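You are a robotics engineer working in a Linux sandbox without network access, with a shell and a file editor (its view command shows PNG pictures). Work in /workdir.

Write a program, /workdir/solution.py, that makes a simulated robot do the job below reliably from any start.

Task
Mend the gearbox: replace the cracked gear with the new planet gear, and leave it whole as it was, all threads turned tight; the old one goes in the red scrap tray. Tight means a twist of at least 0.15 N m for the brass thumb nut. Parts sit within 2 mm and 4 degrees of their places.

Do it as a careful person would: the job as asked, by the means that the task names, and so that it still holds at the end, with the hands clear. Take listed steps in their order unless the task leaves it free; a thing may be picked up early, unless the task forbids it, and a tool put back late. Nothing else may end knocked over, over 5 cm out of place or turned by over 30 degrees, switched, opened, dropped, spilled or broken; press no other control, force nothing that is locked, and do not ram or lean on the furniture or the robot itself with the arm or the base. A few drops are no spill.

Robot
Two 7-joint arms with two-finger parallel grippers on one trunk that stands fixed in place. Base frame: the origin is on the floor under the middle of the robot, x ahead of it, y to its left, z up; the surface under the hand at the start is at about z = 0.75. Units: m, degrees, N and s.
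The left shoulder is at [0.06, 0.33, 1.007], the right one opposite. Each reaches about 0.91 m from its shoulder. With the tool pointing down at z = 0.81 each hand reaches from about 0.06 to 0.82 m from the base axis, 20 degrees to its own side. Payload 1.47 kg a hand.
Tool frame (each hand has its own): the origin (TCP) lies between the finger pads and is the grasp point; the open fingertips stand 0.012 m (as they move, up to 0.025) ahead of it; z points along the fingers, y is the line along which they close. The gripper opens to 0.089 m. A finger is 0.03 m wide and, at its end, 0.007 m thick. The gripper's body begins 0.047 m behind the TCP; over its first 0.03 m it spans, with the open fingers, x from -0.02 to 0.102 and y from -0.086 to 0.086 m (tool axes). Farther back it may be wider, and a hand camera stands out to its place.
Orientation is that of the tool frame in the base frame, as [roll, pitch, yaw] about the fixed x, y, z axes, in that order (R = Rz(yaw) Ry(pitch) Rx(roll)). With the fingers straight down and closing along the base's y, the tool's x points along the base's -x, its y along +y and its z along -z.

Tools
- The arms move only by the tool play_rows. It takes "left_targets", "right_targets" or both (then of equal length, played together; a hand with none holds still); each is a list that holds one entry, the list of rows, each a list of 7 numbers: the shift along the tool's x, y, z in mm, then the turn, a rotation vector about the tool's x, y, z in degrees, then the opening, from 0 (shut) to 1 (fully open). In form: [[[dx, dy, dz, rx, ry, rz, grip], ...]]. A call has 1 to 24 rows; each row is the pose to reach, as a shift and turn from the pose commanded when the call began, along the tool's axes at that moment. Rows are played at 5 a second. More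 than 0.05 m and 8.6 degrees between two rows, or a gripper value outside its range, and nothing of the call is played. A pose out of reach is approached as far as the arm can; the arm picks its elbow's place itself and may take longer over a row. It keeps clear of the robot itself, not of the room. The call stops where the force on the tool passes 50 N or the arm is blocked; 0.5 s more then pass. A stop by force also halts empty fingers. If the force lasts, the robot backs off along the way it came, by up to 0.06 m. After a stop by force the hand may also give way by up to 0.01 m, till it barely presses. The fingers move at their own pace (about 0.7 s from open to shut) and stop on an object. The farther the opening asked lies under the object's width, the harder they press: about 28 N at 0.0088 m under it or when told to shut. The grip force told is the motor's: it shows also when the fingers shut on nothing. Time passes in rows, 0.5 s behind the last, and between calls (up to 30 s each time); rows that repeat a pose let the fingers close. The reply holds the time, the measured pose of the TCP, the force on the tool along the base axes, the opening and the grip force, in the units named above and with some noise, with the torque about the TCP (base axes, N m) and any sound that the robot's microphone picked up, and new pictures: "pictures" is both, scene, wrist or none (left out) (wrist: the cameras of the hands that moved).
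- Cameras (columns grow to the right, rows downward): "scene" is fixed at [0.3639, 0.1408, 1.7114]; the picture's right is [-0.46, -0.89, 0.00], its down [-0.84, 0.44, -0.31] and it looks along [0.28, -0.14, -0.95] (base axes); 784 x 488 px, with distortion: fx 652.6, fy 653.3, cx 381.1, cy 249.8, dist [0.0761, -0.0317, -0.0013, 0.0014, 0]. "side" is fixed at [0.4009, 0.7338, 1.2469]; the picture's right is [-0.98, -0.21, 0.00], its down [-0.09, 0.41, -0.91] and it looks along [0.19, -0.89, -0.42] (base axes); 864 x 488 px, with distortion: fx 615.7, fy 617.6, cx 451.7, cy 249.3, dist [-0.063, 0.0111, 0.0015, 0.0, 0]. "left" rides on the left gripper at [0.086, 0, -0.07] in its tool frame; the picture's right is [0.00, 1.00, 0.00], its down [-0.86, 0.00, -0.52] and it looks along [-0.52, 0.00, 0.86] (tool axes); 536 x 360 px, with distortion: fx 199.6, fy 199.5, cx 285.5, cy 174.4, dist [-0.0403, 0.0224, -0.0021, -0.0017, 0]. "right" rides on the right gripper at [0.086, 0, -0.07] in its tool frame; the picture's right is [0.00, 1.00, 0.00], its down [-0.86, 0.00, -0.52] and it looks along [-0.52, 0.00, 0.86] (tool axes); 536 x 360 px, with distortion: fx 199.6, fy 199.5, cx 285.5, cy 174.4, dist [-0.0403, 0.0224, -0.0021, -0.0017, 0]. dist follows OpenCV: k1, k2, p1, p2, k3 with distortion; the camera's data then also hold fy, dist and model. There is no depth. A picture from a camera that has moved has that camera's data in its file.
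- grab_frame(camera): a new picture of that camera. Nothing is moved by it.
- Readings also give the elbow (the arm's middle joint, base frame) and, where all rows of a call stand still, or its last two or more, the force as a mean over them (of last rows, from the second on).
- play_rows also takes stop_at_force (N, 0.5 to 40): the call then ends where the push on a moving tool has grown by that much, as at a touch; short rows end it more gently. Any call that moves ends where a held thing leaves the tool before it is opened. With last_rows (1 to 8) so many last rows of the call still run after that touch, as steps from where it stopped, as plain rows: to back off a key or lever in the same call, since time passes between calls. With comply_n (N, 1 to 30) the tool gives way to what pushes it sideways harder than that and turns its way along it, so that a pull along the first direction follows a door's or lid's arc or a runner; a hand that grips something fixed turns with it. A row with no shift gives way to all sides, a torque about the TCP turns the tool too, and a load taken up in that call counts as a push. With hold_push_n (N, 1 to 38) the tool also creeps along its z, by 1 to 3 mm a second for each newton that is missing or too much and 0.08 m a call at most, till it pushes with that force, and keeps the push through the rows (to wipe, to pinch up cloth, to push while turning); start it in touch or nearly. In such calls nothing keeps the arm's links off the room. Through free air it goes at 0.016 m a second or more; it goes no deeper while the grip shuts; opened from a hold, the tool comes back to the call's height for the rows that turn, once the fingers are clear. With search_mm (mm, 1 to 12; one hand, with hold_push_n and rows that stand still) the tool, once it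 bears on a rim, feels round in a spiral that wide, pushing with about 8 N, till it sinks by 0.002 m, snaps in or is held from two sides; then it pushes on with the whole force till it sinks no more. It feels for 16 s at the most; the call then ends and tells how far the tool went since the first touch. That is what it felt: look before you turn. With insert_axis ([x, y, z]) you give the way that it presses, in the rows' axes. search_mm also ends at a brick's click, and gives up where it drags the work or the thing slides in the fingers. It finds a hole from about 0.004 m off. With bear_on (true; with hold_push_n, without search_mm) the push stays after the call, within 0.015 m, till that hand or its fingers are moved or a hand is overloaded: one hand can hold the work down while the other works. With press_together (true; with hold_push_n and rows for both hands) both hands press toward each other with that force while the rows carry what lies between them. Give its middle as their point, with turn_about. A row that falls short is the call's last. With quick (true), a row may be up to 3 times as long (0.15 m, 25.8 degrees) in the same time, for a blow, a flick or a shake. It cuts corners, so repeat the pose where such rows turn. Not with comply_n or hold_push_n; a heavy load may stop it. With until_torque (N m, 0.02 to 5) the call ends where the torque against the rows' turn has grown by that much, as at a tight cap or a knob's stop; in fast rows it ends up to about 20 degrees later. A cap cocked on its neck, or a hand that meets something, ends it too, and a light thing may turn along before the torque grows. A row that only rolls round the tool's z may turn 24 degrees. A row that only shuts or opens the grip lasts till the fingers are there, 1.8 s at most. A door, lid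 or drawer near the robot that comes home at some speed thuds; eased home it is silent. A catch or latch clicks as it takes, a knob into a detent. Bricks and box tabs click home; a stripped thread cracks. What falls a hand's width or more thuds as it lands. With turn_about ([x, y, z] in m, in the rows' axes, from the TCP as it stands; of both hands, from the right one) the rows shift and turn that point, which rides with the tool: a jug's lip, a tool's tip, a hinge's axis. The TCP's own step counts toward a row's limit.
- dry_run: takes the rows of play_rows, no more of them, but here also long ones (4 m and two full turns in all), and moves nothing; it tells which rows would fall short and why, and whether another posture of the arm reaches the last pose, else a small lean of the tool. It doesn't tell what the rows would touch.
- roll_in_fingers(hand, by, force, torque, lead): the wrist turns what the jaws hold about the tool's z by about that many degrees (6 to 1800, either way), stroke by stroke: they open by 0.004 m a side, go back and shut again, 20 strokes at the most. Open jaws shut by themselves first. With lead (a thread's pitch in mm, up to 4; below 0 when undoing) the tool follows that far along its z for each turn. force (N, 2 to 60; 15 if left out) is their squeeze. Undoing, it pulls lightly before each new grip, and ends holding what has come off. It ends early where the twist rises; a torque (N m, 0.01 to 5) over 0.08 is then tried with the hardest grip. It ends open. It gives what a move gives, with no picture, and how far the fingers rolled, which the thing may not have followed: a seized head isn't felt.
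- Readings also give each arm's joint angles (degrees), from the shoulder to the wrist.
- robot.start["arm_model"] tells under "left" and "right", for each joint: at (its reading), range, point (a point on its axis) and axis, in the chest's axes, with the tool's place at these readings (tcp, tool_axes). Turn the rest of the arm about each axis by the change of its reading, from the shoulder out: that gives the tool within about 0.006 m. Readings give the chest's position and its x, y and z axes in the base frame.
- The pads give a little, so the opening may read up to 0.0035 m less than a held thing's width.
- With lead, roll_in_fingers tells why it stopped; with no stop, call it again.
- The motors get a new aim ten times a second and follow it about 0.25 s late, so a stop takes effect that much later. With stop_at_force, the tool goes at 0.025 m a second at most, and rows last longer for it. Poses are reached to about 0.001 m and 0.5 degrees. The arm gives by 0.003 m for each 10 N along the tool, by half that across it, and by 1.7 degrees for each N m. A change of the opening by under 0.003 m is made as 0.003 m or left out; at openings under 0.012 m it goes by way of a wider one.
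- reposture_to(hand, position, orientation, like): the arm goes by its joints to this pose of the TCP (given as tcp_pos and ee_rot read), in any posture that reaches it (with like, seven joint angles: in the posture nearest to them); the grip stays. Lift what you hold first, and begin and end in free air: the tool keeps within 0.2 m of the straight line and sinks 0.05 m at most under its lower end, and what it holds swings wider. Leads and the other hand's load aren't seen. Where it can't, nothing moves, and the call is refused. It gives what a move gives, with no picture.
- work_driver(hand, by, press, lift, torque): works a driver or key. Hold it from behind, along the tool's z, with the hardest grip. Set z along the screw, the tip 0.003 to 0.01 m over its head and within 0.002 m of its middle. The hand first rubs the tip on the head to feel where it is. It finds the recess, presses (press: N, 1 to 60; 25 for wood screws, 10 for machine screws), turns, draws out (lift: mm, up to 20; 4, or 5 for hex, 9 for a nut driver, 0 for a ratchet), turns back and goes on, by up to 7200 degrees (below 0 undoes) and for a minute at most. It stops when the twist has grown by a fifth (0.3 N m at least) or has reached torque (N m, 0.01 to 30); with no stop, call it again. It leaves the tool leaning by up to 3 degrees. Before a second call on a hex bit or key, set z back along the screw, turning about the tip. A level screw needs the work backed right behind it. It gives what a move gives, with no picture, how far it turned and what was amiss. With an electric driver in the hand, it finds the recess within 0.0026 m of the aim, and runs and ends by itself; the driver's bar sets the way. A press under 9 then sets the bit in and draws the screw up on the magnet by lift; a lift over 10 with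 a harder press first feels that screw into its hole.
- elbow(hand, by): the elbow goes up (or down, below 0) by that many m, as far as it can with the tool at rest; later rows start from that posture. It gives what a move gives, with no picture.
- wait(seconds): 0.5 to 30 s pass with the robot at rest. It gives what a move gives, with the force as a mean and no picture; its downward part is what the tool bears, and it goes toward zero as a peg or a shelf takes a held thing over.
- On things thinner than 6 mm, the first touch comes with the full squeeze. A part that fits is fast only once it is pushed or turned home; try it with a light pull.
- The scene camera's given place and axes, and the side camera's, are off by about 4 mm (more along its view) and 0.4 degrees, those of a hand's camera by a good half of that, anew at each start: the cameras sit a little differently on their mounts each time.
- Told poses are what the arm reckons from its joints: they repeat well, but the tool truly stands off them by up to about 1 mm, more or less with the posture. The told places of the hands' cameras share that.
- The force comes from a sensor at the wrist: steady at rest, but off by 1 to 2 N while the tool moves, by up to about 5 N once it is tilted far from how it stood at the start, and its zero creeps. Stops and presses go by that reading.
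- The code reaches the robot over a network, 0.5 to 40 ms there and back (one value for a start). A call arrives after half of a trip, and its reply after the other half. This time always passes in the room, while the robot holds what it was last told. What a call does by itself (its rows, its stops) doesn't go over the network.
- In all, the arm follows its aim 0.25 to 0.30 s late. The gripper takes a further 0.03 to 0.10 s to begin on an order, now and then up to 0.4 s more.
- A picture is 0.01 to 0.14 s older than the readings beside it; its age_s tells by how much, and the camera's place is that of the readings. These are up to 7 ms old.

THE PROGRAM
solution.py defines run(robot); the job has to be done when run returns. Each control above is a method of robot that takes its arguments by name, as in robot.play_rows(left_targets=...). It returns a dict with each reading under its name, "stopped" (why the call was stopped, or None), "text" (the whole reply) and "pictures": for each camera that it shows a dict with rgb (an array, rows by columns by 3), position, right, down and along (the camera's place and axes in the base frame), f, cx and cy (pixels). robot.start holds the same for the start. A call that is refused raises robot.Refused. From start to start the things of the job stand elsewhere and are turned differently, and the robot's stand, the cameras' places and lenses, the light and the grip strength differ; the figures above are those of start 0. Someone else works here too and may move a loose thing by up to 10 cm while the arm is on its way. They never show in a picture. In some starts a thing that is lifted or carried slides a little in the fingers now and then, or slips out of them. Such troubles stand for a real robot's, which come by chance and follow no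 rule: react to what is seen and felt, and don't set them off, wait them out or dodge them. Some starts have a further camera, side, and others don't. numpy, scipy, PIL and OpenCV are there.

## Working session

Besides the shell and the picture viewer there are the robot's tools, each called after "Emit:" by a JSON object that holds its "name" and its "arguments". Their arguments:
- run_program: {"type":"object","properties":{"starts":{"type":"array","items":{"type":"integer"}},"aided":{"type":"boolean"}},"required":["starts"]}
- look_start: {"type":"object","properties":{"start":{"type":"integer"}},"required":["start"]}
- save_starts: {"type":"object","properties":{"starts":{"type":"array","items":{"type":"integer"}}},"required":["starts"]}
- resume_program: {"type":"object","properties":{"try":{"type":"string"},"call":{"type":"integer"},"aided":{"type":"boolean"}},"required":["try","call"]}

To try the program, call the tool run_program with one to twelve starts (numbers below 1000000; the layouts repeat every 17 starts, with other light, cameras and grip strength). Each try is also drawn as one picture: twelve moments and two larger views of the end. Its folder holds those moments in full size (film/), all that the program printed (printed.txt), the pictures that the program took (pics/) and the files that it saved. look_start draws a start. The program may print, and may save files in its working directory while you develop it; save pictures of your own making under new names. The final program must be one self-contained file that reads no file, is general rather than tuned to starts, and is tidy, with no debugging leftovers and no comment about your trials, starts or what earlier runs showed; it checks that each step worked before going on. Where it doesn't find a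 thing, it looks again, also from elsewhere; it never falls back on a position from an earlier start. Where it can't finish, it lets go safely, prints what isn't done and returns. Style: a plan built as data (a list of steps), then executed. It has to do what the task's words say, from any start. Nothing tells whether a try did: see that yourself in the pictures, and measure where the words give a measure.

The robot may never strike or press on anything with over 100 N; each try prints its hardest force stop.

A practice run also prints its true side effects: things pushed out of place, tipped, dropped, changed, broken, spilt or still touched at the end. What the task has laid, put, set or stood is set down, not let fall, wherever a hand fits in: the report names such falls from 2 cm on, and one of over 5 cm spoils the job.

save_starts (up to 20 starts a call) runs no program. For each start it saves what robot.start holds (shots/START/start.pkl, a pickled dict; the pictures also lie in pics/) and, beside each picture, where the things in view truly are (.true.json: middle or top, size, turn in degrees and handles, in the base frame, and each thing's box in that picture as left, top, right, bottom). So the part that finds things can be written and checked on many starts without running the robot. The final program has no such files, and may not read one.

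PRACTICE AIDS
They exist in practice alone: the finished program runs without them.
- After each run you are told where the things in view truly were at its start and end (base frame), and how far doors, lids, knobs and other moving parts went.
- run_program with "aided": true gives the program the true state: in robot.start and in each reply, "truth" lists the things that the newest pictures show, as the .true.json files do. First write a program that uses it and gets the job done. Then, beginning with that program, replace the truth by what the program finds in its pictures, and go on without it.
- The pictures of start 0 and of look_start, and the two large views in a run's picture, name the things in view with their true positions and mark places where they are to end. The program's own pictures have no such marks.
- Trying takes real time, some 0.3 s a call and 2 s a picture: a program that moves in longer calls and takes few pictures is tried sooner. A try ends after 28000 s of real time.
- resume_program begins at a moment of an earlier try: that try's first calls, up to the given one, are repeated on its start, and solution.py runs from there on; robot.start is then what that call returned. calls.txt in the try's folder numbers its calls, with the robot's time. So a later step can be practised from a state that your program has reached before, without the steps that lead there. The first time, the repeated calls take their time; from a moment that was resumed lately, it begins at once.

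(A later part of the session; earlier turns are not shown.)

Emit:
{"name": "run_program", "arguments": {"starts": [99,100,101,102,103,104,105,106,107,108,109,110]}}

```text
start 99: the program ran to its end; ended at 824 s after 473 calls; force stops 0; side effects: none; picture: runs/037_start99/film.png
truly, at the start (base frame, m): sun gear middle [0.686, 0.08, 0.811], turned -90.0 degrees; planet gear middle [0.716, 0.08, 0.811], turned 10.0 degrees; planet gear middle [0.641, 0.215, 0.762], turned 39.0 degrees; planet gear middle [0.671, 0.054, 0.811], turned -110.0 degrees; ring gear middle [0.686, 0.08, 0.811], turned -90.0 degrees; gearbox cover middle [0.686, 0.08, 0.826], turned -90.0 degrees; brass thumb nut middle [0.716, 0.08, 0.837], turned -90.0 degrees; brass thumb nut middle [0.671, 0.106, 0.837], turned -90.0 degrees; brass thumb nut middle [0.671, 0.054, 0.837], turned -90.0 degrees; cracked gear middle [0.671, 0.106, 0.811], turned 130.0 degrees; scrap top [0.683, -0.119, 0.756], turned 150.0 degrees; nozzle case middle [0.571, 0.415, 0.773], turned -90.0 degrees; glue stick middle [0.661, 0.415, 0.793], turned -90.0 degrees; grease pot middle [0.571, 0.495, 0.771], turned -90.0 degrees; cleaner bottle middle [0.661, 0.495, 0.8], turned -90.0 degrees
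truly, at the end (base frame, m): sun gear middle [0.686, 0.08, 0.811], turned -90.0 degrees; planet gear middle [0.716, 0.081, 0.811], turned 11.0 degrees; planet gear middle [0.671, 0.106, 0.811], turned 30.0 degrees; planet gear middle [0.671, 0.055, 0.811], turned -111.0 degrees; ring gear middle [0.686, 0.081, 0.811], turned -90.0 degrees; gearbox cover middle [0.686, 0.08, 0.826], turned -90.0 degrees; brass thumb nut middle [0.716, 0.08, 0.837], turned -26.0 degrees; brass thumb nut middle [0.671, 0.106, 0.837], turned -40.0 degrees; brass thumb nut middle [0.671, 0.054, 0.837], turned -30.0 degrees; cracked gear middle [0.678, -0.119, 0.766], turned 101.0 degrees; scrap top [0.683, -0.119, 0.756], turned 150.0 degrees; nozzle case middle [0.571, 0.415, 0.773], turned -90.0 degrees
the first nut is tight at 0.24 N m
the second nut is tight at 0.23 N m
the third nut is tight at 0.27 N m
the gearbox is mended

start 100: the program ran to its end; ended at 794 s after 467 calls; force stops 0; side effects: none; picture: runs/037_start100/film.png
truly, at the start (base frame, m): sun gear middle [0.586, 0.08, 0.811], turned -90.0 degrees; planet gear middle [0.616, 0.08, 0.811], turned 10.0 degrees; planet gear middle [0.532, -0.181, 0.762], turned -137.0 degrees; planet gear middle [0.571, 0.054, 0.811], turned -110.0 degrees; ring gear middle [0.586, 0.08, 0.811], turned -90.0 degrees; gearbox cover middle [0.586, 0.08, 0.826], turned -90.0 degrees; brass thumb nut middle [0.616, 0.08, 0.837], turned -90.0 degrees; brass thumb nut middle [0.571, 0.106, 0.837], turned -90.0 degrees; brass thumb nut middle [0.571, 0.054, 0.837], turned -90.0 degrees; cracked gear middle [0.571, 0.106, 0.811], turned 130.0 degrees; scrap top [0.705, -0.014, 0.756], turned -99.0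 degrees; nozzle case middle [0.471, 0.415, 0.773], turned -90.0 degrees; glue stick middle [0.561, 0.415, 0.793], turned -90.0 degrees; cleaner bottle middle [0.561, 0.495, 0.8], turned -90.0 degrees; grease pot middle [0.471, 0.495, 0.771], turned -90.0 degrees
truly, at the end (base frame, m): sun gear middle [0.586, 0.08, 0.811], turned -90.0 degrees; planet gear middle [0.616, 0.08, 0.811], turned 10.0 degrees; planet gear middle [0.571, 0.106, 0.811], turned -110.0 degrees; planet gear middle [0.571, 0.054, 0.811], turned -110.0 degrees; ring gear middle [0.586, 0.08, 0.811], turned -90.0 degrees; gearbox cover middle [0.586, 0.08, 0.826], turned -90.0 degrees; brass thumb nut middle [0.616, 0.08, 0.837], turned -25.0 degrees; brass thumb nut middle [0.571, 0.106, 0.837], turned -39.0 degrees; brass thumb nut middle [0.571, 0.054, 0.837], turned -29.0 degrees; cracked gear middle [0.7, -0.018, 0.766], turned 121.0 degrees; scrap top [0.705, -0.014, 0.756], turned -99.0 degrees; nozzle case middle [0.471, 0.415, 0.773], turned -90.0 degrees; glue stick middle [0.561, 0.415, 0.793], turned -90.0 degrees; grease pot middle [0.471, 0.495, 0.771], turned -90.0 degrees; cleaner bottle middle [0.561, 0.495, 0.8], turned -90.0 degrees
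the first nut is tight at 0.23 N m
the second nut is tight at 0.21 N m
the third nut is tight at 0.26 N m
the gearbox is mended

start 101: the program ran to its end; ended at 817 s after 487 calls; force stops 0; side effects: none; picture: runs/037_start101/film.png
truly, at the start (base frame, m): sun gear middle [0.586, 0.08, 0.811], turned -90.0 degrees; planet gear middle [0.616, 0.08, 0.811], turned 10.0 degrees; planet gear middle [0.534, -0.051, 0.762], turned -134.0 degrees; planet gear middle [0.571, 0.054, 0.811], turned -110.0 degrees; ring gear middle [0.586, 0.08, 0.811], turned -90.0 degrees; gearbox cover middle [0.586, 0.08, 0.826], turned -90.0 degrees; brass thumb nut middle [0.616, 0.08, 0.837], turned -90.0 degrees; brass thumb nut middle [0.571, 0.106, 0.837], turned -90.0 degrees; brass thumb nut middle [0.571, 0.054, 0.837], turned -90.0 degrees; cracked gear middle [0.571, 0.106, 0.811], turned 130.0 degrees; scrap top [0.636, -0.097, 0.756], turned -8.0 degrees; nozzle case middle [0.471, 0.415, 0.773], turned -90.0 degrees; glue stick middle [0.561, 0.415, 0.793], turned -90.0 degrees; red scrap tray middle [0.636, -0.097, 0.763], turned -8.0 degrees; grease pot middle [0.471, 0.495, 0.771], turned -90.0 degrees; cleaner bottle middle [0.561, 0.495, 0.8], turned -90.0 degrees
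truly, at the end (base frame, m): sun gear middle [0.586, 0.08, 0.811], turned -90.0 degrees; planet gear middle [0.616, 0.08, 0.811], turned 10.0 degrees; planet gear middle [0.571, 0.106, 0.811], turned -110.0 degrees; planet gear middle [0.571, 0.054, 0.811], turned -110.0 degrees; ring gear middle [0.586, 0.08, 0.811], turned -90.0 degrees; gearbox cover middle [0.586, 0.08, 0.826], turned -90.0 degrees; brass thumb nut middle [0.616, 0.08, 0.837], turned -25.0 degrees; brass thumb nut middle [0.571, 0.106, 0.837], turned -35.0 degrees; brass thumb nut middle [0.571, 0.054, 0.837], turned -24.0 degrees; cracked gear middle [0.636, -0.1, 0.766], turned 65.0 degrees; scrap top [0.636, -0.097, 0.756], turned -8.0 degrees; nozzle case middle [0.471, 0.415, 0.773], turned -90.0 degrees; glue stick middle [0.561, 0.415, 0.793], turned -90.0 degrees
trying again: the cover slipped out of the fingers
trying again: something was in the way of the left hand
the first nut is tight at 0.23 N m
the second nut is tight at 0.23 N m
the third nut is tight at 0.21 N m
the gearbox is mended

start 102: the program ran to its end; ended at 883 s after 512 calls; force stops 0; side effects: none; picture: runs/037_start102/film.png
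truly, at the start (base frame, m): sun gear middle [0.586, 0.03, 0.811], turned -90.0 degrees; planet gear middle [0.616, 0.03, 0.811], turned 10.0 degrees; planet gear middle [0.583, 0.2, 0.762], turned 28.0 degrees; planet gear middle [0.571, 0.004, 0.811], turned -110.0 degrees; ring gear middle [0.586, 0.03, 0.811], turned -90.0 degrees; gearbox cover middle [0.586, 0.03, 0.826], turned -90.0 degrees; brass thumb nut middle [0.616, 0.03, 0.837], turned -90.0 degrees; brass thumb nut middle [0.571, 0.056, 0.837], turned -90.0 degrees; brass thumb nut middle [0.571, 0.004, 0.837], turned -90.0 degrees; cracked gear middle [0.571, 0.056, 0.811], turned 130.0 degrees; scrap top [0.693, -0.154, 0.756], turned 91.0 degrees; nozzle case middle [0.471, 0.365, 0.773], turned -90.0 degrees; glue stick middle [0.561, 0.365, 0.793], turned -90.0 degrees; grease pot middle [0.471, 0.445, 0.771], turned -90.0 degrees; cleaner bottle middle [0.561, 0.445, 0.8], turned -90.0 degrees; red scrap tray middle [0.693, -0.154, 0.763], turned 91.0 degrees
truly, at the end (base frame, m): sun gear middle [0.586, 0.03, 0.811], turned -90.0 degrees; planet gear middle [0.616, 0.03, 0.811], turned 10.0 degrees; planet gear middle [0.571, 0.057, 0.811], turned 10.0 degrees; planet gear middle [0.571, 0.004, 0.811], turned -110.0 degrees; ring gear middle [0.586, 0.03, 0.811], turned -90.0 degrees; gearbox cover middle [0.586, 0.03, 0.826], turned -90.0 degrees; brass thumb nut middle [0.616, 0.03, 0.837], turned -11.0 degrees; brass thumb nut middle [0.571, 0.056, 0.837], turned -28.0 degrees; brass thumb nut middle [0.571, 0.004, 0.837], turned -178.0 degrees; cracked gear middle [0.689, -0.151, 0.766], turned 109.0 degrees; scrap top [0.693, -0.154, 0.756], turned 91.0 degrees; nozzle case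 middle [0.471, 0.365, 0.773], turned -90.0 degrees; glue stick middle [0.561, 0.365, 0.793], turned -90.0 degrees; grease pot middle [0.471, 0.445, 0.771], turned -90.0 degrees; cleaner bottle middle [0.561, 0.445, 0.8], turned -90.0 degrees
trying again: the third nut slipped out of the fingers
trying again: the fingers did not get hold of the new gear
the first nut is tight at 0.21 N m
the second nut is tight at 0.26 N m
the third nut is tight at 0.26 N m
the gearbox is mended

start 103: the program ran to its end; ended at 796 s after 479 calls; force stops 0; side effects: none; picture: runs/037_start103/film.png
truly, at the start (base frame, m): sun gear middle [0.586, 0.08, 0.811], turned -90.0 degrees; planet gear middle [0.616, 0.08, 0.811], turned 10.0 degrees; planet gear middle [0.497, 0.144, 0.762], turned 4.0 degrees; planet gear middle [0.571, 0.054, 0.811], turned -110.0 degrees; ring gear middle [0.586, 0.08, 0.811], turned -90.0 degrees; gearbox cover middle [0.586, 0.08, 0.826], turned -90.0 degrees; brass thumb nut middle [0.616, 0.08, 0.837], turned -90.0 degrees; brass thumb nut middle [0.571, 0.106, 0.837], turned -90.0 degrees; brass thumb nut middle [0.571, 0.054, 0.837], turned -90.0 degrees; cracked gear middle [0.571, 0.106, 0.811], turned 130.0 degrees; scrap top [0.699, -0.052, 0.756], turned 94.0 degrees; red scrap tray middle [0.699, -0.052, 0.763], turned 94.0 degrees; nozzle case middle [0.471, 0.415, 0.773], turned -90.0 degrees
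truly, at the end (base frame, m): sun gear middle [0.586, 0.08, 0.811], turned -90.0 degrees; planet gear middle [0.616, 0.08, 0.811], turned 10.0 degrees; planet gear middle [0.571, 0.106, 0.811], turned 129.0 degrees; planet gear middle [0.571, 0.054, 0.811], turned -110.0 degrees; ring gear middle [0.586, 0.08, 0.811], turned -90.0 degrees; gearbox cover middle [0.586, 0.08, 0.826], turned -90.0 degrees; brass thumb nut middle [0.616, 0.08, 0.837], turned -25.0 degrees; brass thumb nut middle [0.571, 0.106, 0.837], turned -39.0 degrees; brass thumb nut middle [0.571, 0.054, 0.837], turned -26.0 degrees; cracked gear middle [0.697, -0.05, 0.766], turned 100.0 degrees; scrap top [0.699, -0.052, 0.756], turned 94.0 degrees; nozzle case middle [0.471, 0.415, 0.773], turned -90.0 degrees; glue stick middle [0.561, 0.415, 0.793], turned -90.0 degrees; grease pot middle [0.471, 0.495, 0.771], turned -90.0 degrees; cleaner bottle middle [0.561, 0.495, 0.8], turned -90.0 degrees
the first nut is tight at 0.27 N m
the second nut is tight at 0.20 N m
the third nut is tight at 0.21 N m
the gearbox is mended

start 104: the program ran to its end; ended at 809 s after 482 calls; force stops 0; side effects: none; picture: runs/037_start104/film.png
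truly, at the start (base frame, m): sun gear middle [0.586, 0.08, 0.811], turned -90.0 degrees; planet gear middle [0.616, 0.08, 0.811], turned 10.0 degrees; planet gear middle [0.574, -0.02, 0.762], turned 117.0 degrees; planet gear middle [0.571, 0.054, 0.811], turned -110.0 degrees; ring gear middle [0.586, 0.08, 0.811], turned -90.0 degrees; gearbox cover middle [0.586, 0.08, 0.826], turned -90.0 degrees; brass thumb nut middle [0.616, 0.08, 0.837], turned -90.0 degrees; brass thumb nut middle [0.571, 0.106, 0.837], turned -90.0 degrees; brass thumb nut middle [0.571, 0.054, 0.837], turned -90.0 degrees; cracked gear middle [0.571, 0.106, 0.811], turned 130.0 degrees; scrap top [0.716, -0.09, 0.756], turned -90.0 degrees
truly, at the end (base frame, m): sun gear middle [0.586, 0.08, 0.811], turned -90.0 degrees; planet gear middle [0.616, 0.08, 0.811], turned 10.0 degrees; planet gear middle [0.571, 0.106, 0.811], turned 170.0 degrees; planet gear middle [0.571, 0.054, 0.811], turned -110.0 degrees; ring gear middle [0.586, 0.08, 0.811], turned -90.0 degrees; gearbox cover middle [0.586, 0.08, 0.826], turned -90.0 degrees; brass thumb nut middle [0.616, 0.08, 0.837], turned -14.0 degrees; brass thumb nut middle [0.571, 0.106, 0.837], turned -39.0 degrees; brass thumb nut middle [0.571, 0.054, 0.837], turned -26.0 degrees; cracked gear middle [0.712, -0.091, 0.766], turned 100.0 degrees; scrap top [0.716, -0.09, 0.756], turned -90.0 degrees; nozzle case middle [0.471, 0.415, 0.773], turned -90.0 degrees; glue stick middle [0.561, 0.415, 0.793], turned -90.0 degrees; grease pot middle [0.471, 0.495, 0.771], turned -90.0 degrees; cleaner bottle middle [0.561, 0.495, 0.8], turned -90.0 degrees
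the first nut is tight at 0.27 N m
the second nut is tight at 0.21 N m
the third nut is tight at 0.19 N m
the gearbox is mended

start 105: the program ran to its end; ended at 818 s after 469 calls; force stops 0; side effects: none; picture: runs/037_start105/film.png
truly, at the start (base frame, m): sun gear middle [0.586, 0.08, 0.811], turned -90.0 degrees; planet gear middle [0.616, 0.08, 0.811], turned 10.0 degrees; planet gear middle [0.619, 0.171, 0.762], turned -43.0 degrees; planet gear middle [0.571, 0.054, 0.811], turned -110.0 degrees; ring gear middle [0.586, 0.08, 0.811], turned -90.0 degrees; gearbox cover middle [0.586, 0.08, 0.826], turned -90.0 degrees; brass thumb nut middle [0.616, 0.08, 0.837], turned -90.0 degrees; brass thumb nut middle [0.571, 0.106, 0.837], turned -90.0 degrees; brass thumb nut middle [0.571, 0.054, 0.837], turned -90.0 degrees; cracked gear middle [0.571, 0.106, 0.811], turned 130.0 degrees; scrap top [0.56, -0.076, 0.756], turned 144.0 degrees; red scrap tray middle [0.56, -0.076, 0.763], turned 144.0 degrees; nozzle case middle [0.471, 0.415, 0.773], turned -90.0 degrees; glue stick middle [0.561, 0.415, 0.793], turned -90.0 degrees
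truly, at the end (base frame, m): sun gear middle [0.586, 0.08, 0.811], turned -90.0 degrees; planet gear middle [0.616, 0.08, 0.811], turned 10.0 degrees; planet gear middle [0.571, 0.106, 0.811], turned -150.0 degrees; planet gear middle [0.571, 0.054, 0.811], turned -110.0 degrees; ring gear middle [0.586, 0.08, 0.811], turned -90.0 degrees; gearbox cover middle [0.586, 0.08, 0.826], turned -90.0 degrees; brass thumb nut middle [0.616, 0.08, 0.837], turned -24.0 degrees; brass thumb nut middle [0.571, 0.106, 0.837], turned -42.0 degrees; brass thumb nut middle [0.571, 0.054, 0.837], turned -28.0 degrees; cracked gear middle [0.561, -0.079, 0.766], turned 85.0 degrees; scrap top [0.56, -0.076, 0.756], turned 144.0 degrees; glue stick middle [0.561, 0.415, 0.793], turned -90.0 degrees; cleaner bottle middle [0.561, 0.495, 0.8], turned -90.0 degrees
trying again: the fingers did not get hold of the cover
the first nut is tight at 0.27 N m
the second nut is tight at 0.28 N m
the third nut is tight at 0.25 N m
the gearbox is mended

start 106: the program ran to its end; ended at 955 s after 540 calls; force stops 0; side effects: none; picture: runs/037_start106/film.png
truly, at the start (base frame, m): sun gear middle [0.636, -0.02, 0.811], turned -90.0 degrees; planet gear middle [0.666, -0.02, 0.811], turned 10.0 degrees; planet gear middle [0.585, -0.099, 0.762], turned 173.0 degrees; planet gear middle [0.621, -0.046, 0.811], turned -110.0 degrees; ring gear middle [0.636, -0.02, 0.811], turned -90.0 degrees; gearbox cover middle [0.636, -0.02, 0.826], turned -90.0 degrees; brass thumb nut middle [0.666, -0.02, 0.837], turned -90.0 degrees; brass thumb nut middle [0.621, 0.006, 0.837], turned -90.0 degrees; brass thumb nut middle [0.621, -0.046, 0.837], turned -90.0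 degrees; cracked gear middle [0.621, 0.006, 0.811], turned 130.0 degrees; scrap top [0.766, -0.19, 0.756], turned -90.0 degrees; nozzle case middle [0.521, 0.315, 0.773], turned -90.0 degrees; glue stick middle [0.611, 0.315, 0.793], turned -90.0 degrees; grease pot middle [0.521, 0.395, 0.771], turned -90.0 degrees
truly, at the end (base frame, m): sun gear middle [0.636, -0.02, 0.811], turned -88.0 degrees; planet gear middle [0.666, -0.02, 0.811], turned 10.0 degrees; planet gear middle [0.621, 0.007, 0.811], turned -113.0 degrees; planet gear middle [0.621, -0.045, 0.811], turned -111.0 degrees; ring gear middle [0.636, -0.019, 0.811], turned -90.0 degrees; gearbox cover middle [0.636, -0.02, 0.826], turned -90.0 degrees; brass thumb nut middle [0.666, -0.02, 0.837], turned -12.0 degrees; brass thumb nut middle [0.621, 0.006, 0.837], turned -24.0 degrees; brass thumb nut middle [0.621, -0.046, 0.837], turned 160.0 degrees; cracked gear middle [0.759, -0.191, 0.766], turned 90.0 degrees; scrap top [0.766, -0.19, 0.756], turned -90.0 degrees; nozzle case middle [0.521, 0.315, 0.773], turned -90.0 degrees; grease pot middle [0.521, 0.395, 0.771], turned -90.0 degrees; glue stick middle [0.611, 0.315, 0.793], turned -90.0 degrees; cleaner bottle middle [0.611, 0.395, 0.8], turned -90.0 degrees
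trying again: the cover slipped out of the fingers
the first nut is tight at 0.21 N m
the second nut is tight at 0.24 N m
the third nut is tight at 0.24 N m
the gearbox is mended

start 107: the program ran to its end; ended at 871 s after 514 calls; force stops 0; side effects: none; picture: runs/037_start107/film.png
truly, at the start (base frame, m): sun gear middle [0.586, 0.08, 0.811], turned -90.0 degrees; planet gear middle [0.616, 0.08, 0.811], turned 10.0 degrees; planet gear middle [0.674, 0.017, 0.762], turned -97.0 degrees; planet gear middle [0.571, 0.054, 0.811], turned -110.0 degrees; ring gear middle [0.586, 0.08, 0.811], turned -90.0 degrees; gearbox cover middle [0.586, 0.08, 0.826], turned -90.0 degrees; brass thumb nut middle [0.616, 0.08, 0.837], turned -90.0 degrees; brass thumb nut middle [0.571, 0.106, 0.837], turned -90.0 degrees; brass thumb nut middle [0.571, 0.054, 0.837], turned -90.0 degrees; cracked gear middle [0.571, 0.106, 0.811], turned 130.0 degrees; scrap top [0.633, -0.088, 0.756], turned -41.0 degrees; nozzle case middle [0.471, 0.415, 0.773], turned -90.0 degrees; glue stick middle [0.561, 0.415, 0.793], turned -90.0 degrees; grease pot middle [0.471, 0.495, 0.771], turned -90.0 degrees; cleaner bottle middle [0.561, 0.495, 0.8], turned -90.0 degrees; red scrap tray middle [0.633, -0.088, 0.763], turned -41.0 degrees
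truly, at the end (base frame, m): sun gear middle [0.586, 0.08, 0.811], turned -90.0 degrees; planet gear middle [0.616, 0.08, 0.811], turned 10.0 degrees; planet gear middle [0.571, 0.106, 0.811], turned -91.0 degrees; planet gear middle [0.571, 0.054, 0.811], turned -110.0 degrees; ring gear middle [0.586, 0.08, 0.811], turned -90.0 degrees; gearbox cover middle [0.586, 0.08, 0.826], turned -90.0 degrees; brass thumb nut middle [0.616, 0.08, 0.837], turned -11.0 degrees; brass thumb nut middle [0.571, 0.106, 0.837], turned -35.0 degrees; brass thumb nut middle [0.571, 0.054, 0.837], turned 68.0 degrees; cracked gear middle [0.634, -0.09, 0.766], turned 80.0 degrees; scrap top [0.633, -0.088, 0.756], turned -41.0 degrees; nozzle case middle [0.471, 0.415, 0.773], turned -90.0 degrees; glue stick middle [0.561, 0.415, 0.793], turned -90.0 degrees; grease pot middle [0.471, 0.495, 0.771], turned -90.0 degrees; cleaner bottle middle [0.561, 0.495, 0.8], turned -90.0 degrees
the first nut is tight at 0.21 N m
the second nut is tight at 0.25 N m
trying again: the third nut slipped out of the fingers
the third nut is tight at 0.26 N m
the gearbox is mended

start 108: the program ran to its end; ended at 888 s after 520 calls; force stops 0; side effects: none; picture: runs/037_start108/film.png
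truly, at the start (base frame, m): sun gear middle [0.586, 0.08, 0.811], turned -90.0 degrees; planet gear middle [0.616, 0.08, 0.811], turned 10.0 degrees; planet gear middle [0.551, -0.126, 0.762], turned 149.0 degrees; planet gear middle [0.571, 0.054, 0.811], turned -110.0 degrees; ring gear middle [0.586, 0.08, 0.811], turned -90.0 degrees; gearbox cover middle [0.586, 0.08, 0.826], turned -90.0 degrees; brass thumb nut middle [0.616, 0.08, 0.837], turned -90.0 degrees; brass thumb nut middle [0.571, 0.106, 0.837], turned -90.0 degrees; brass thumb nut middle [0.571, 0.054, 0.837], turned -90.0 degrees; cracked gear middle [0.571, 0.106, 0.811], turned 130.0 degrees; scrap top [0.69, 0.083, 0.756], turned 80.0 degrees; nozzle case middle [0.471, 0.415, 0.773], turned -90.0 degrees; glue stick middle [0.561, 0.415, 0.793], turned -90.0 degrees; grease pot middle [0.471, 0.495, 0.771], turned -90.0 degrees; red scrap tray middle [0.69, 0.083, 0.763], turned 80.0 degrees; cleaner bottle middle [0.561, 0.495, 0.8], turned -90.0 degrees
truly, at the end (base frame, m): sun gear middle [0.586, 0.08, 0.811], turned -90.0 degrees; planet gear middle [0.616, 0.08, 0.811], turned 10.0 degrees; planet gear middle [0.571, 0.106, 0.811], turned 170.0 degrees; planet gear middle [0.571, 0.054, 0.811], turned -110.0 degrees; ring gear middle [0.586, 0.08, 0.811], turned -90.0 degrees; gearbox cover middle [0.586, 0.08, 0.826], turned -90.0 degrees; brass thumb nut middle [0.616, 0.08, 0.837], turned -68.0 degrees; brass thumb nut middle [0.571, 0.106, 0.837], turned -40.0 degrees; brass thumb nut middle [0.571, 0.054, 0.837], turned -27.0 degrees; cracked gear middle [0.691, 0.08, 0.766], turned 35.0 degrees; scrap top [0.69, 0.083, 0.756], turned 80.0 degrees; nozzle case middle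 [0.471, 0.415, 0.773], turned -90.0 degrees; glue stick middle [0.561, 0.415, 0.793], turned -90.0 degrees; cleaner bottle middle [0.561, 0.495, 0.8], turned -90.0 degrees
trying again: the fingers did not get hold of the first nut
trying again: the first nut is hard to get at
the first nut is tight at 0.22 N m
the second nut is tight at 0.19 N m
the third nut is tight at 0.19 N m
the gearbox is mended

start 109: the program ran to its end; ended at 889 s after 517 calls; force stops 0; side effects: none; picture: runs/037_start109/film.png
truly, at the start (base frame, m): sun gear middle [0.636, 0.03, 0.811], turned -90.0 degrees; planet gear middle [0.666, 0.03, 0.811], turned 10.0 degrees; planet gear middle [0.749, -0.088, 0.762], turned -171.0 degrees; planet gear middle [0.621, 0.004, 0.811], turned -110.0 degrees; ring gear middle [0.636, 0.03, 0.811], turned -90.0 degrees; gearbox cover middle [0.636, 0.03, 0.826], turned -90.0 degrees; brass thumb nut middle [0.666, 0.03, 0.837], turned -90.0 degrees; brass thumb nut middle [0.621, 0.056, 0.837], turned -90.0 degrees; brass thumb nut middle [0.621, 0.004, 0.837], turned -90.0 degrees; cracked gear middle [0.621, 0.056, 0.811], turned 130.0 degrees; scrap top [0.62, -0.134, 0.756], turned 148.0 degrees; red scrap tray middle [0.62, -0.134, 0.763], turned 148.0 degrees; nozzle case middle [0.521, 0.365, 0.773], turned -90.0 degrees
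truly, at the end (base frame, m): sun gear middle [0.636, 0.03, 0.811], turned -90.0 degrees; planet gear middle [0.666, 0.03, 0.811], turned 10.0 degrees; planet gear middle [0.621, 0.057, 0.811], turned -151.0 degrees; planet gear middle [0.621, 0.004, 0.811], turned -110.0 degrees; ring gear middle [0.636, 0.03, 0.811], turned -90.0 degrees; gearbox cover middle [0.636, 0.03, 0.826], turned -90.0 degrees; brass thumb nut middle [0.666, 0.03, 0.837], turned -14.0 degrees; brass thumb nut middle [0.621, 0.056, 0.837], turned -42.0 degrees; brass thumb nut middle [0.621, 0.004, 0.837], turned -28.0 degrees; cracked gear middle [0.619, -0.134, 0.766], turned 140.0 degrees; scrap top [0.62, -0.134, 0.756], turned 148.0 degrees; nozzle case middle [0.521, 0.365, 0.773], turned -90.0 degrees; glue stick middle [0.611, 0.365, 0.793], turned -90.0 degrees; grease pot middle [0.521, 0.445, 0.771], turned -90.0 degrees; cleaner bottle middle [0.611, 0.445, 0.8], turned -90.0 degrees
trying again: the fingers did not get hold of the cracked gear
the first nut is tight at 0.22 N m
the second nut is tight at 0.23 N m
the third nut is tight at 0.23 N m
the gearbox is mended

start 110: the program ran to its end; ended at 856 s after 512 calls; force stops 0; side effects: none; picture: runs/037_start110/film.png
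truly, at the start (base frame, m): sun gear middle [0.586, 0.08, 0.811], turned -90.0 degrees; planet gear middle [0.616, 0.08, 0.811], turned 10.0 degrees; planet gear middle [0.596, -0.028, 0.762], turned -158.0 degrees; planet gear middle [0.571, 0.054, 0.811], turned -110.0 degrees; ring gear middle [0.586, 0.08, 0.811], turned -90.0 degrees; gearbox cover middle [0.586, 0.08, 0.826], turned -90.0 degrees; brass thumb nut middle [0.616, 0.08, 0.837], turned -90.0 degrees; brass thumb nut middle [0.571, 0.106, 0.837], turned -90.0 degrees; brass thumb nut middle [0.571, 0.054, 0.837], turned -90.0 degrees; cracked gear middle [0.571, 0.106, 0.811], turned 130.0 degrees; scrap top [0.716, -0.09, 0.756], turned -90.0 degrees; nozzle case middle [0.471, 0.415, 0.773], turned -90.0 degrees; glue stick middle [0.561, 0.415, 0.793], turned -90.0 degrees; grease pot middle [0.471, 0.495, 0.771], turned -90.0 degrees; cleaner bottle middle [0.561, 0.495, 0.8], turned -90.0 degrees
truly, at the end (base frame, m): sun gear middle [0.586, 0.08, 0.811], turned -89.0 degrees; planet gear middle [0.616, 0.08, 0.811], turned 10.0 degrees; planet gear middle [0.571, 0.106, 0.811], turned -150.0 degrees; planet gear middle [0.571, 0.054, 0.811], turned -110.0 degrees; ring gear middle [0.586, 0.08, 0.811], turned -90.0 degrees; gearbox cover middle [0.586, 0.08, 0.826], turned -90.0 degrees; brass thumb nut middle [0.616, 0.08, 0.837], turned -31.0 degrees; brass thumb nut middle [0.571, 0.106, 0.837], turned -41.0 degrees; brass thumb nut middle [0.571, 0.054, 0.837], turned -29.0 degrees; cracked gear middle [0.714, -0.09, 0.766], turned 111.0 degrees; scrap top [0.716, -0.09, 0.756], turned -90.0 degrees; nozzle case middle [0.471, 0.415, 0.773], turned -90.0 degrees; glue stick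 middle [0.561, 0.415, 0.793], turned -90.0 degrees; grease pot middle [0.471, 0.495, 0.771], turned -90.0 degrees; cleaner bottle middle [0.561, 0.495, 0.8], turned -90.0 degrees
trying again: the fingers did not get hold of the cracked gear
the first nut is tight at 0.22 N m
the second nut is tight at 0.24 N m
the third nut is tight at 0.23 N m
the gearbox is mended
```

View /workdir/runs/037_start108/film.png

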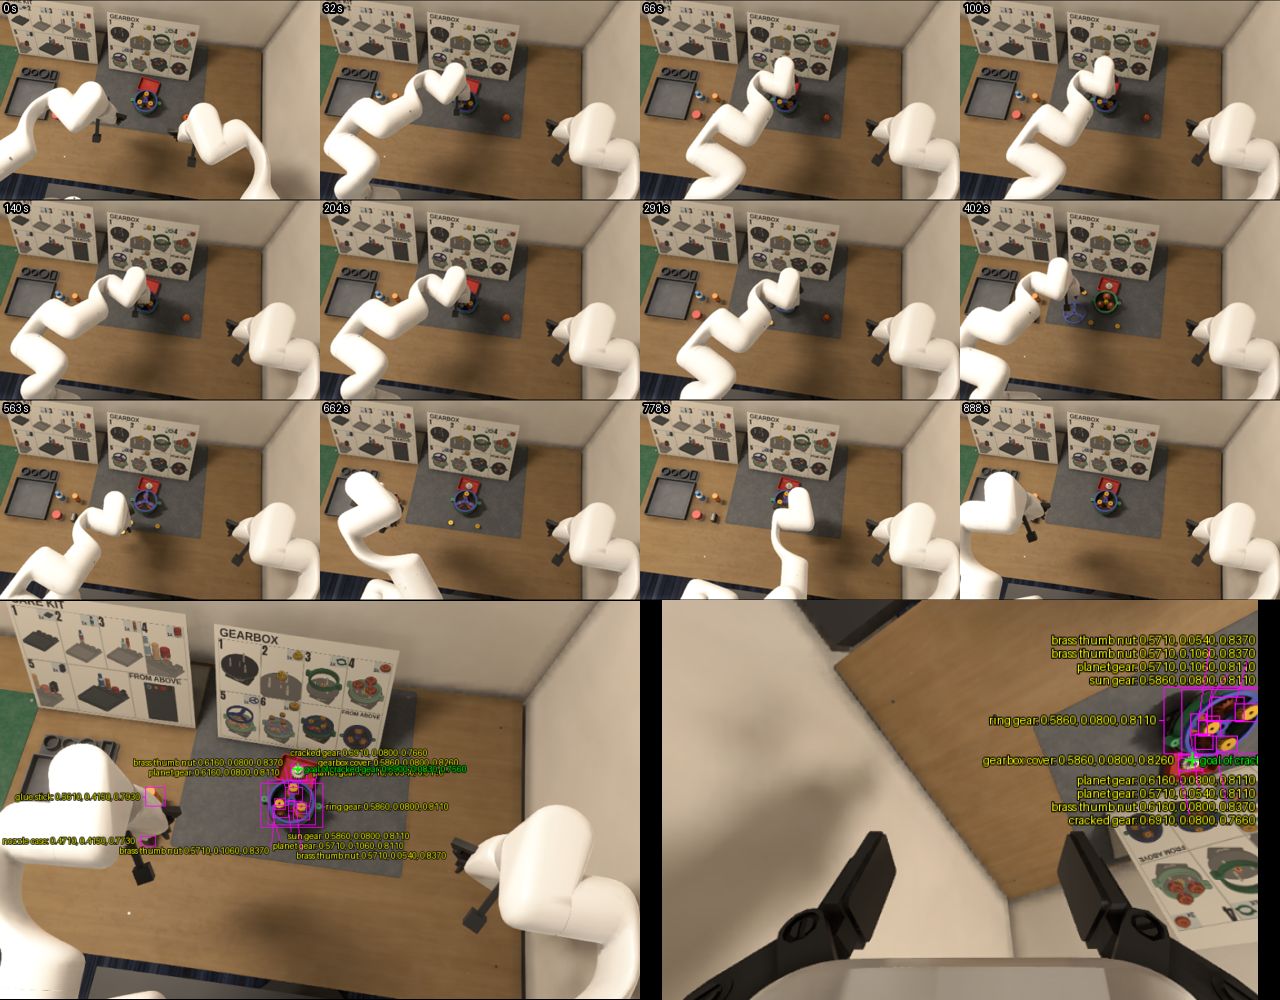

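```bash
cd /workdir && ls runs/037_start101 runs/037_start101/film && cat runs/037_start101/printed.txt && head -5 runs/037_start101/calls.txt && grep -n -i "stopped\|left the tool" runs/037_start101/calls.txt | cut -c1-220 | head -40
```

```text
runs/037_start101:
calls.txt
film
film.png
pics
printed.txt
solution.py

runs/037_start101/film:
00_0s.png
01_31s.png
02_65s.png
03_90s.png
04_125s.png
05_180s.png
06_252s.png
07_353s.png
08_512s.png
09_605s.png
10_706s.png
11_817s.png
trying again: the cover slipped out of the fingers
trying again: something was in the way of the left hand
the first nut is tight at 0.23 N m
the second nut is tight at 0.23 N m
the third nut is tight at 0.21 N m
the gearbox is mended
1 2.4 s reposture_to
2 4.2 s reposture_to
3 5.7 s play_rows
4 7.8 s play_rows
5 7.8 s grab_frame
```

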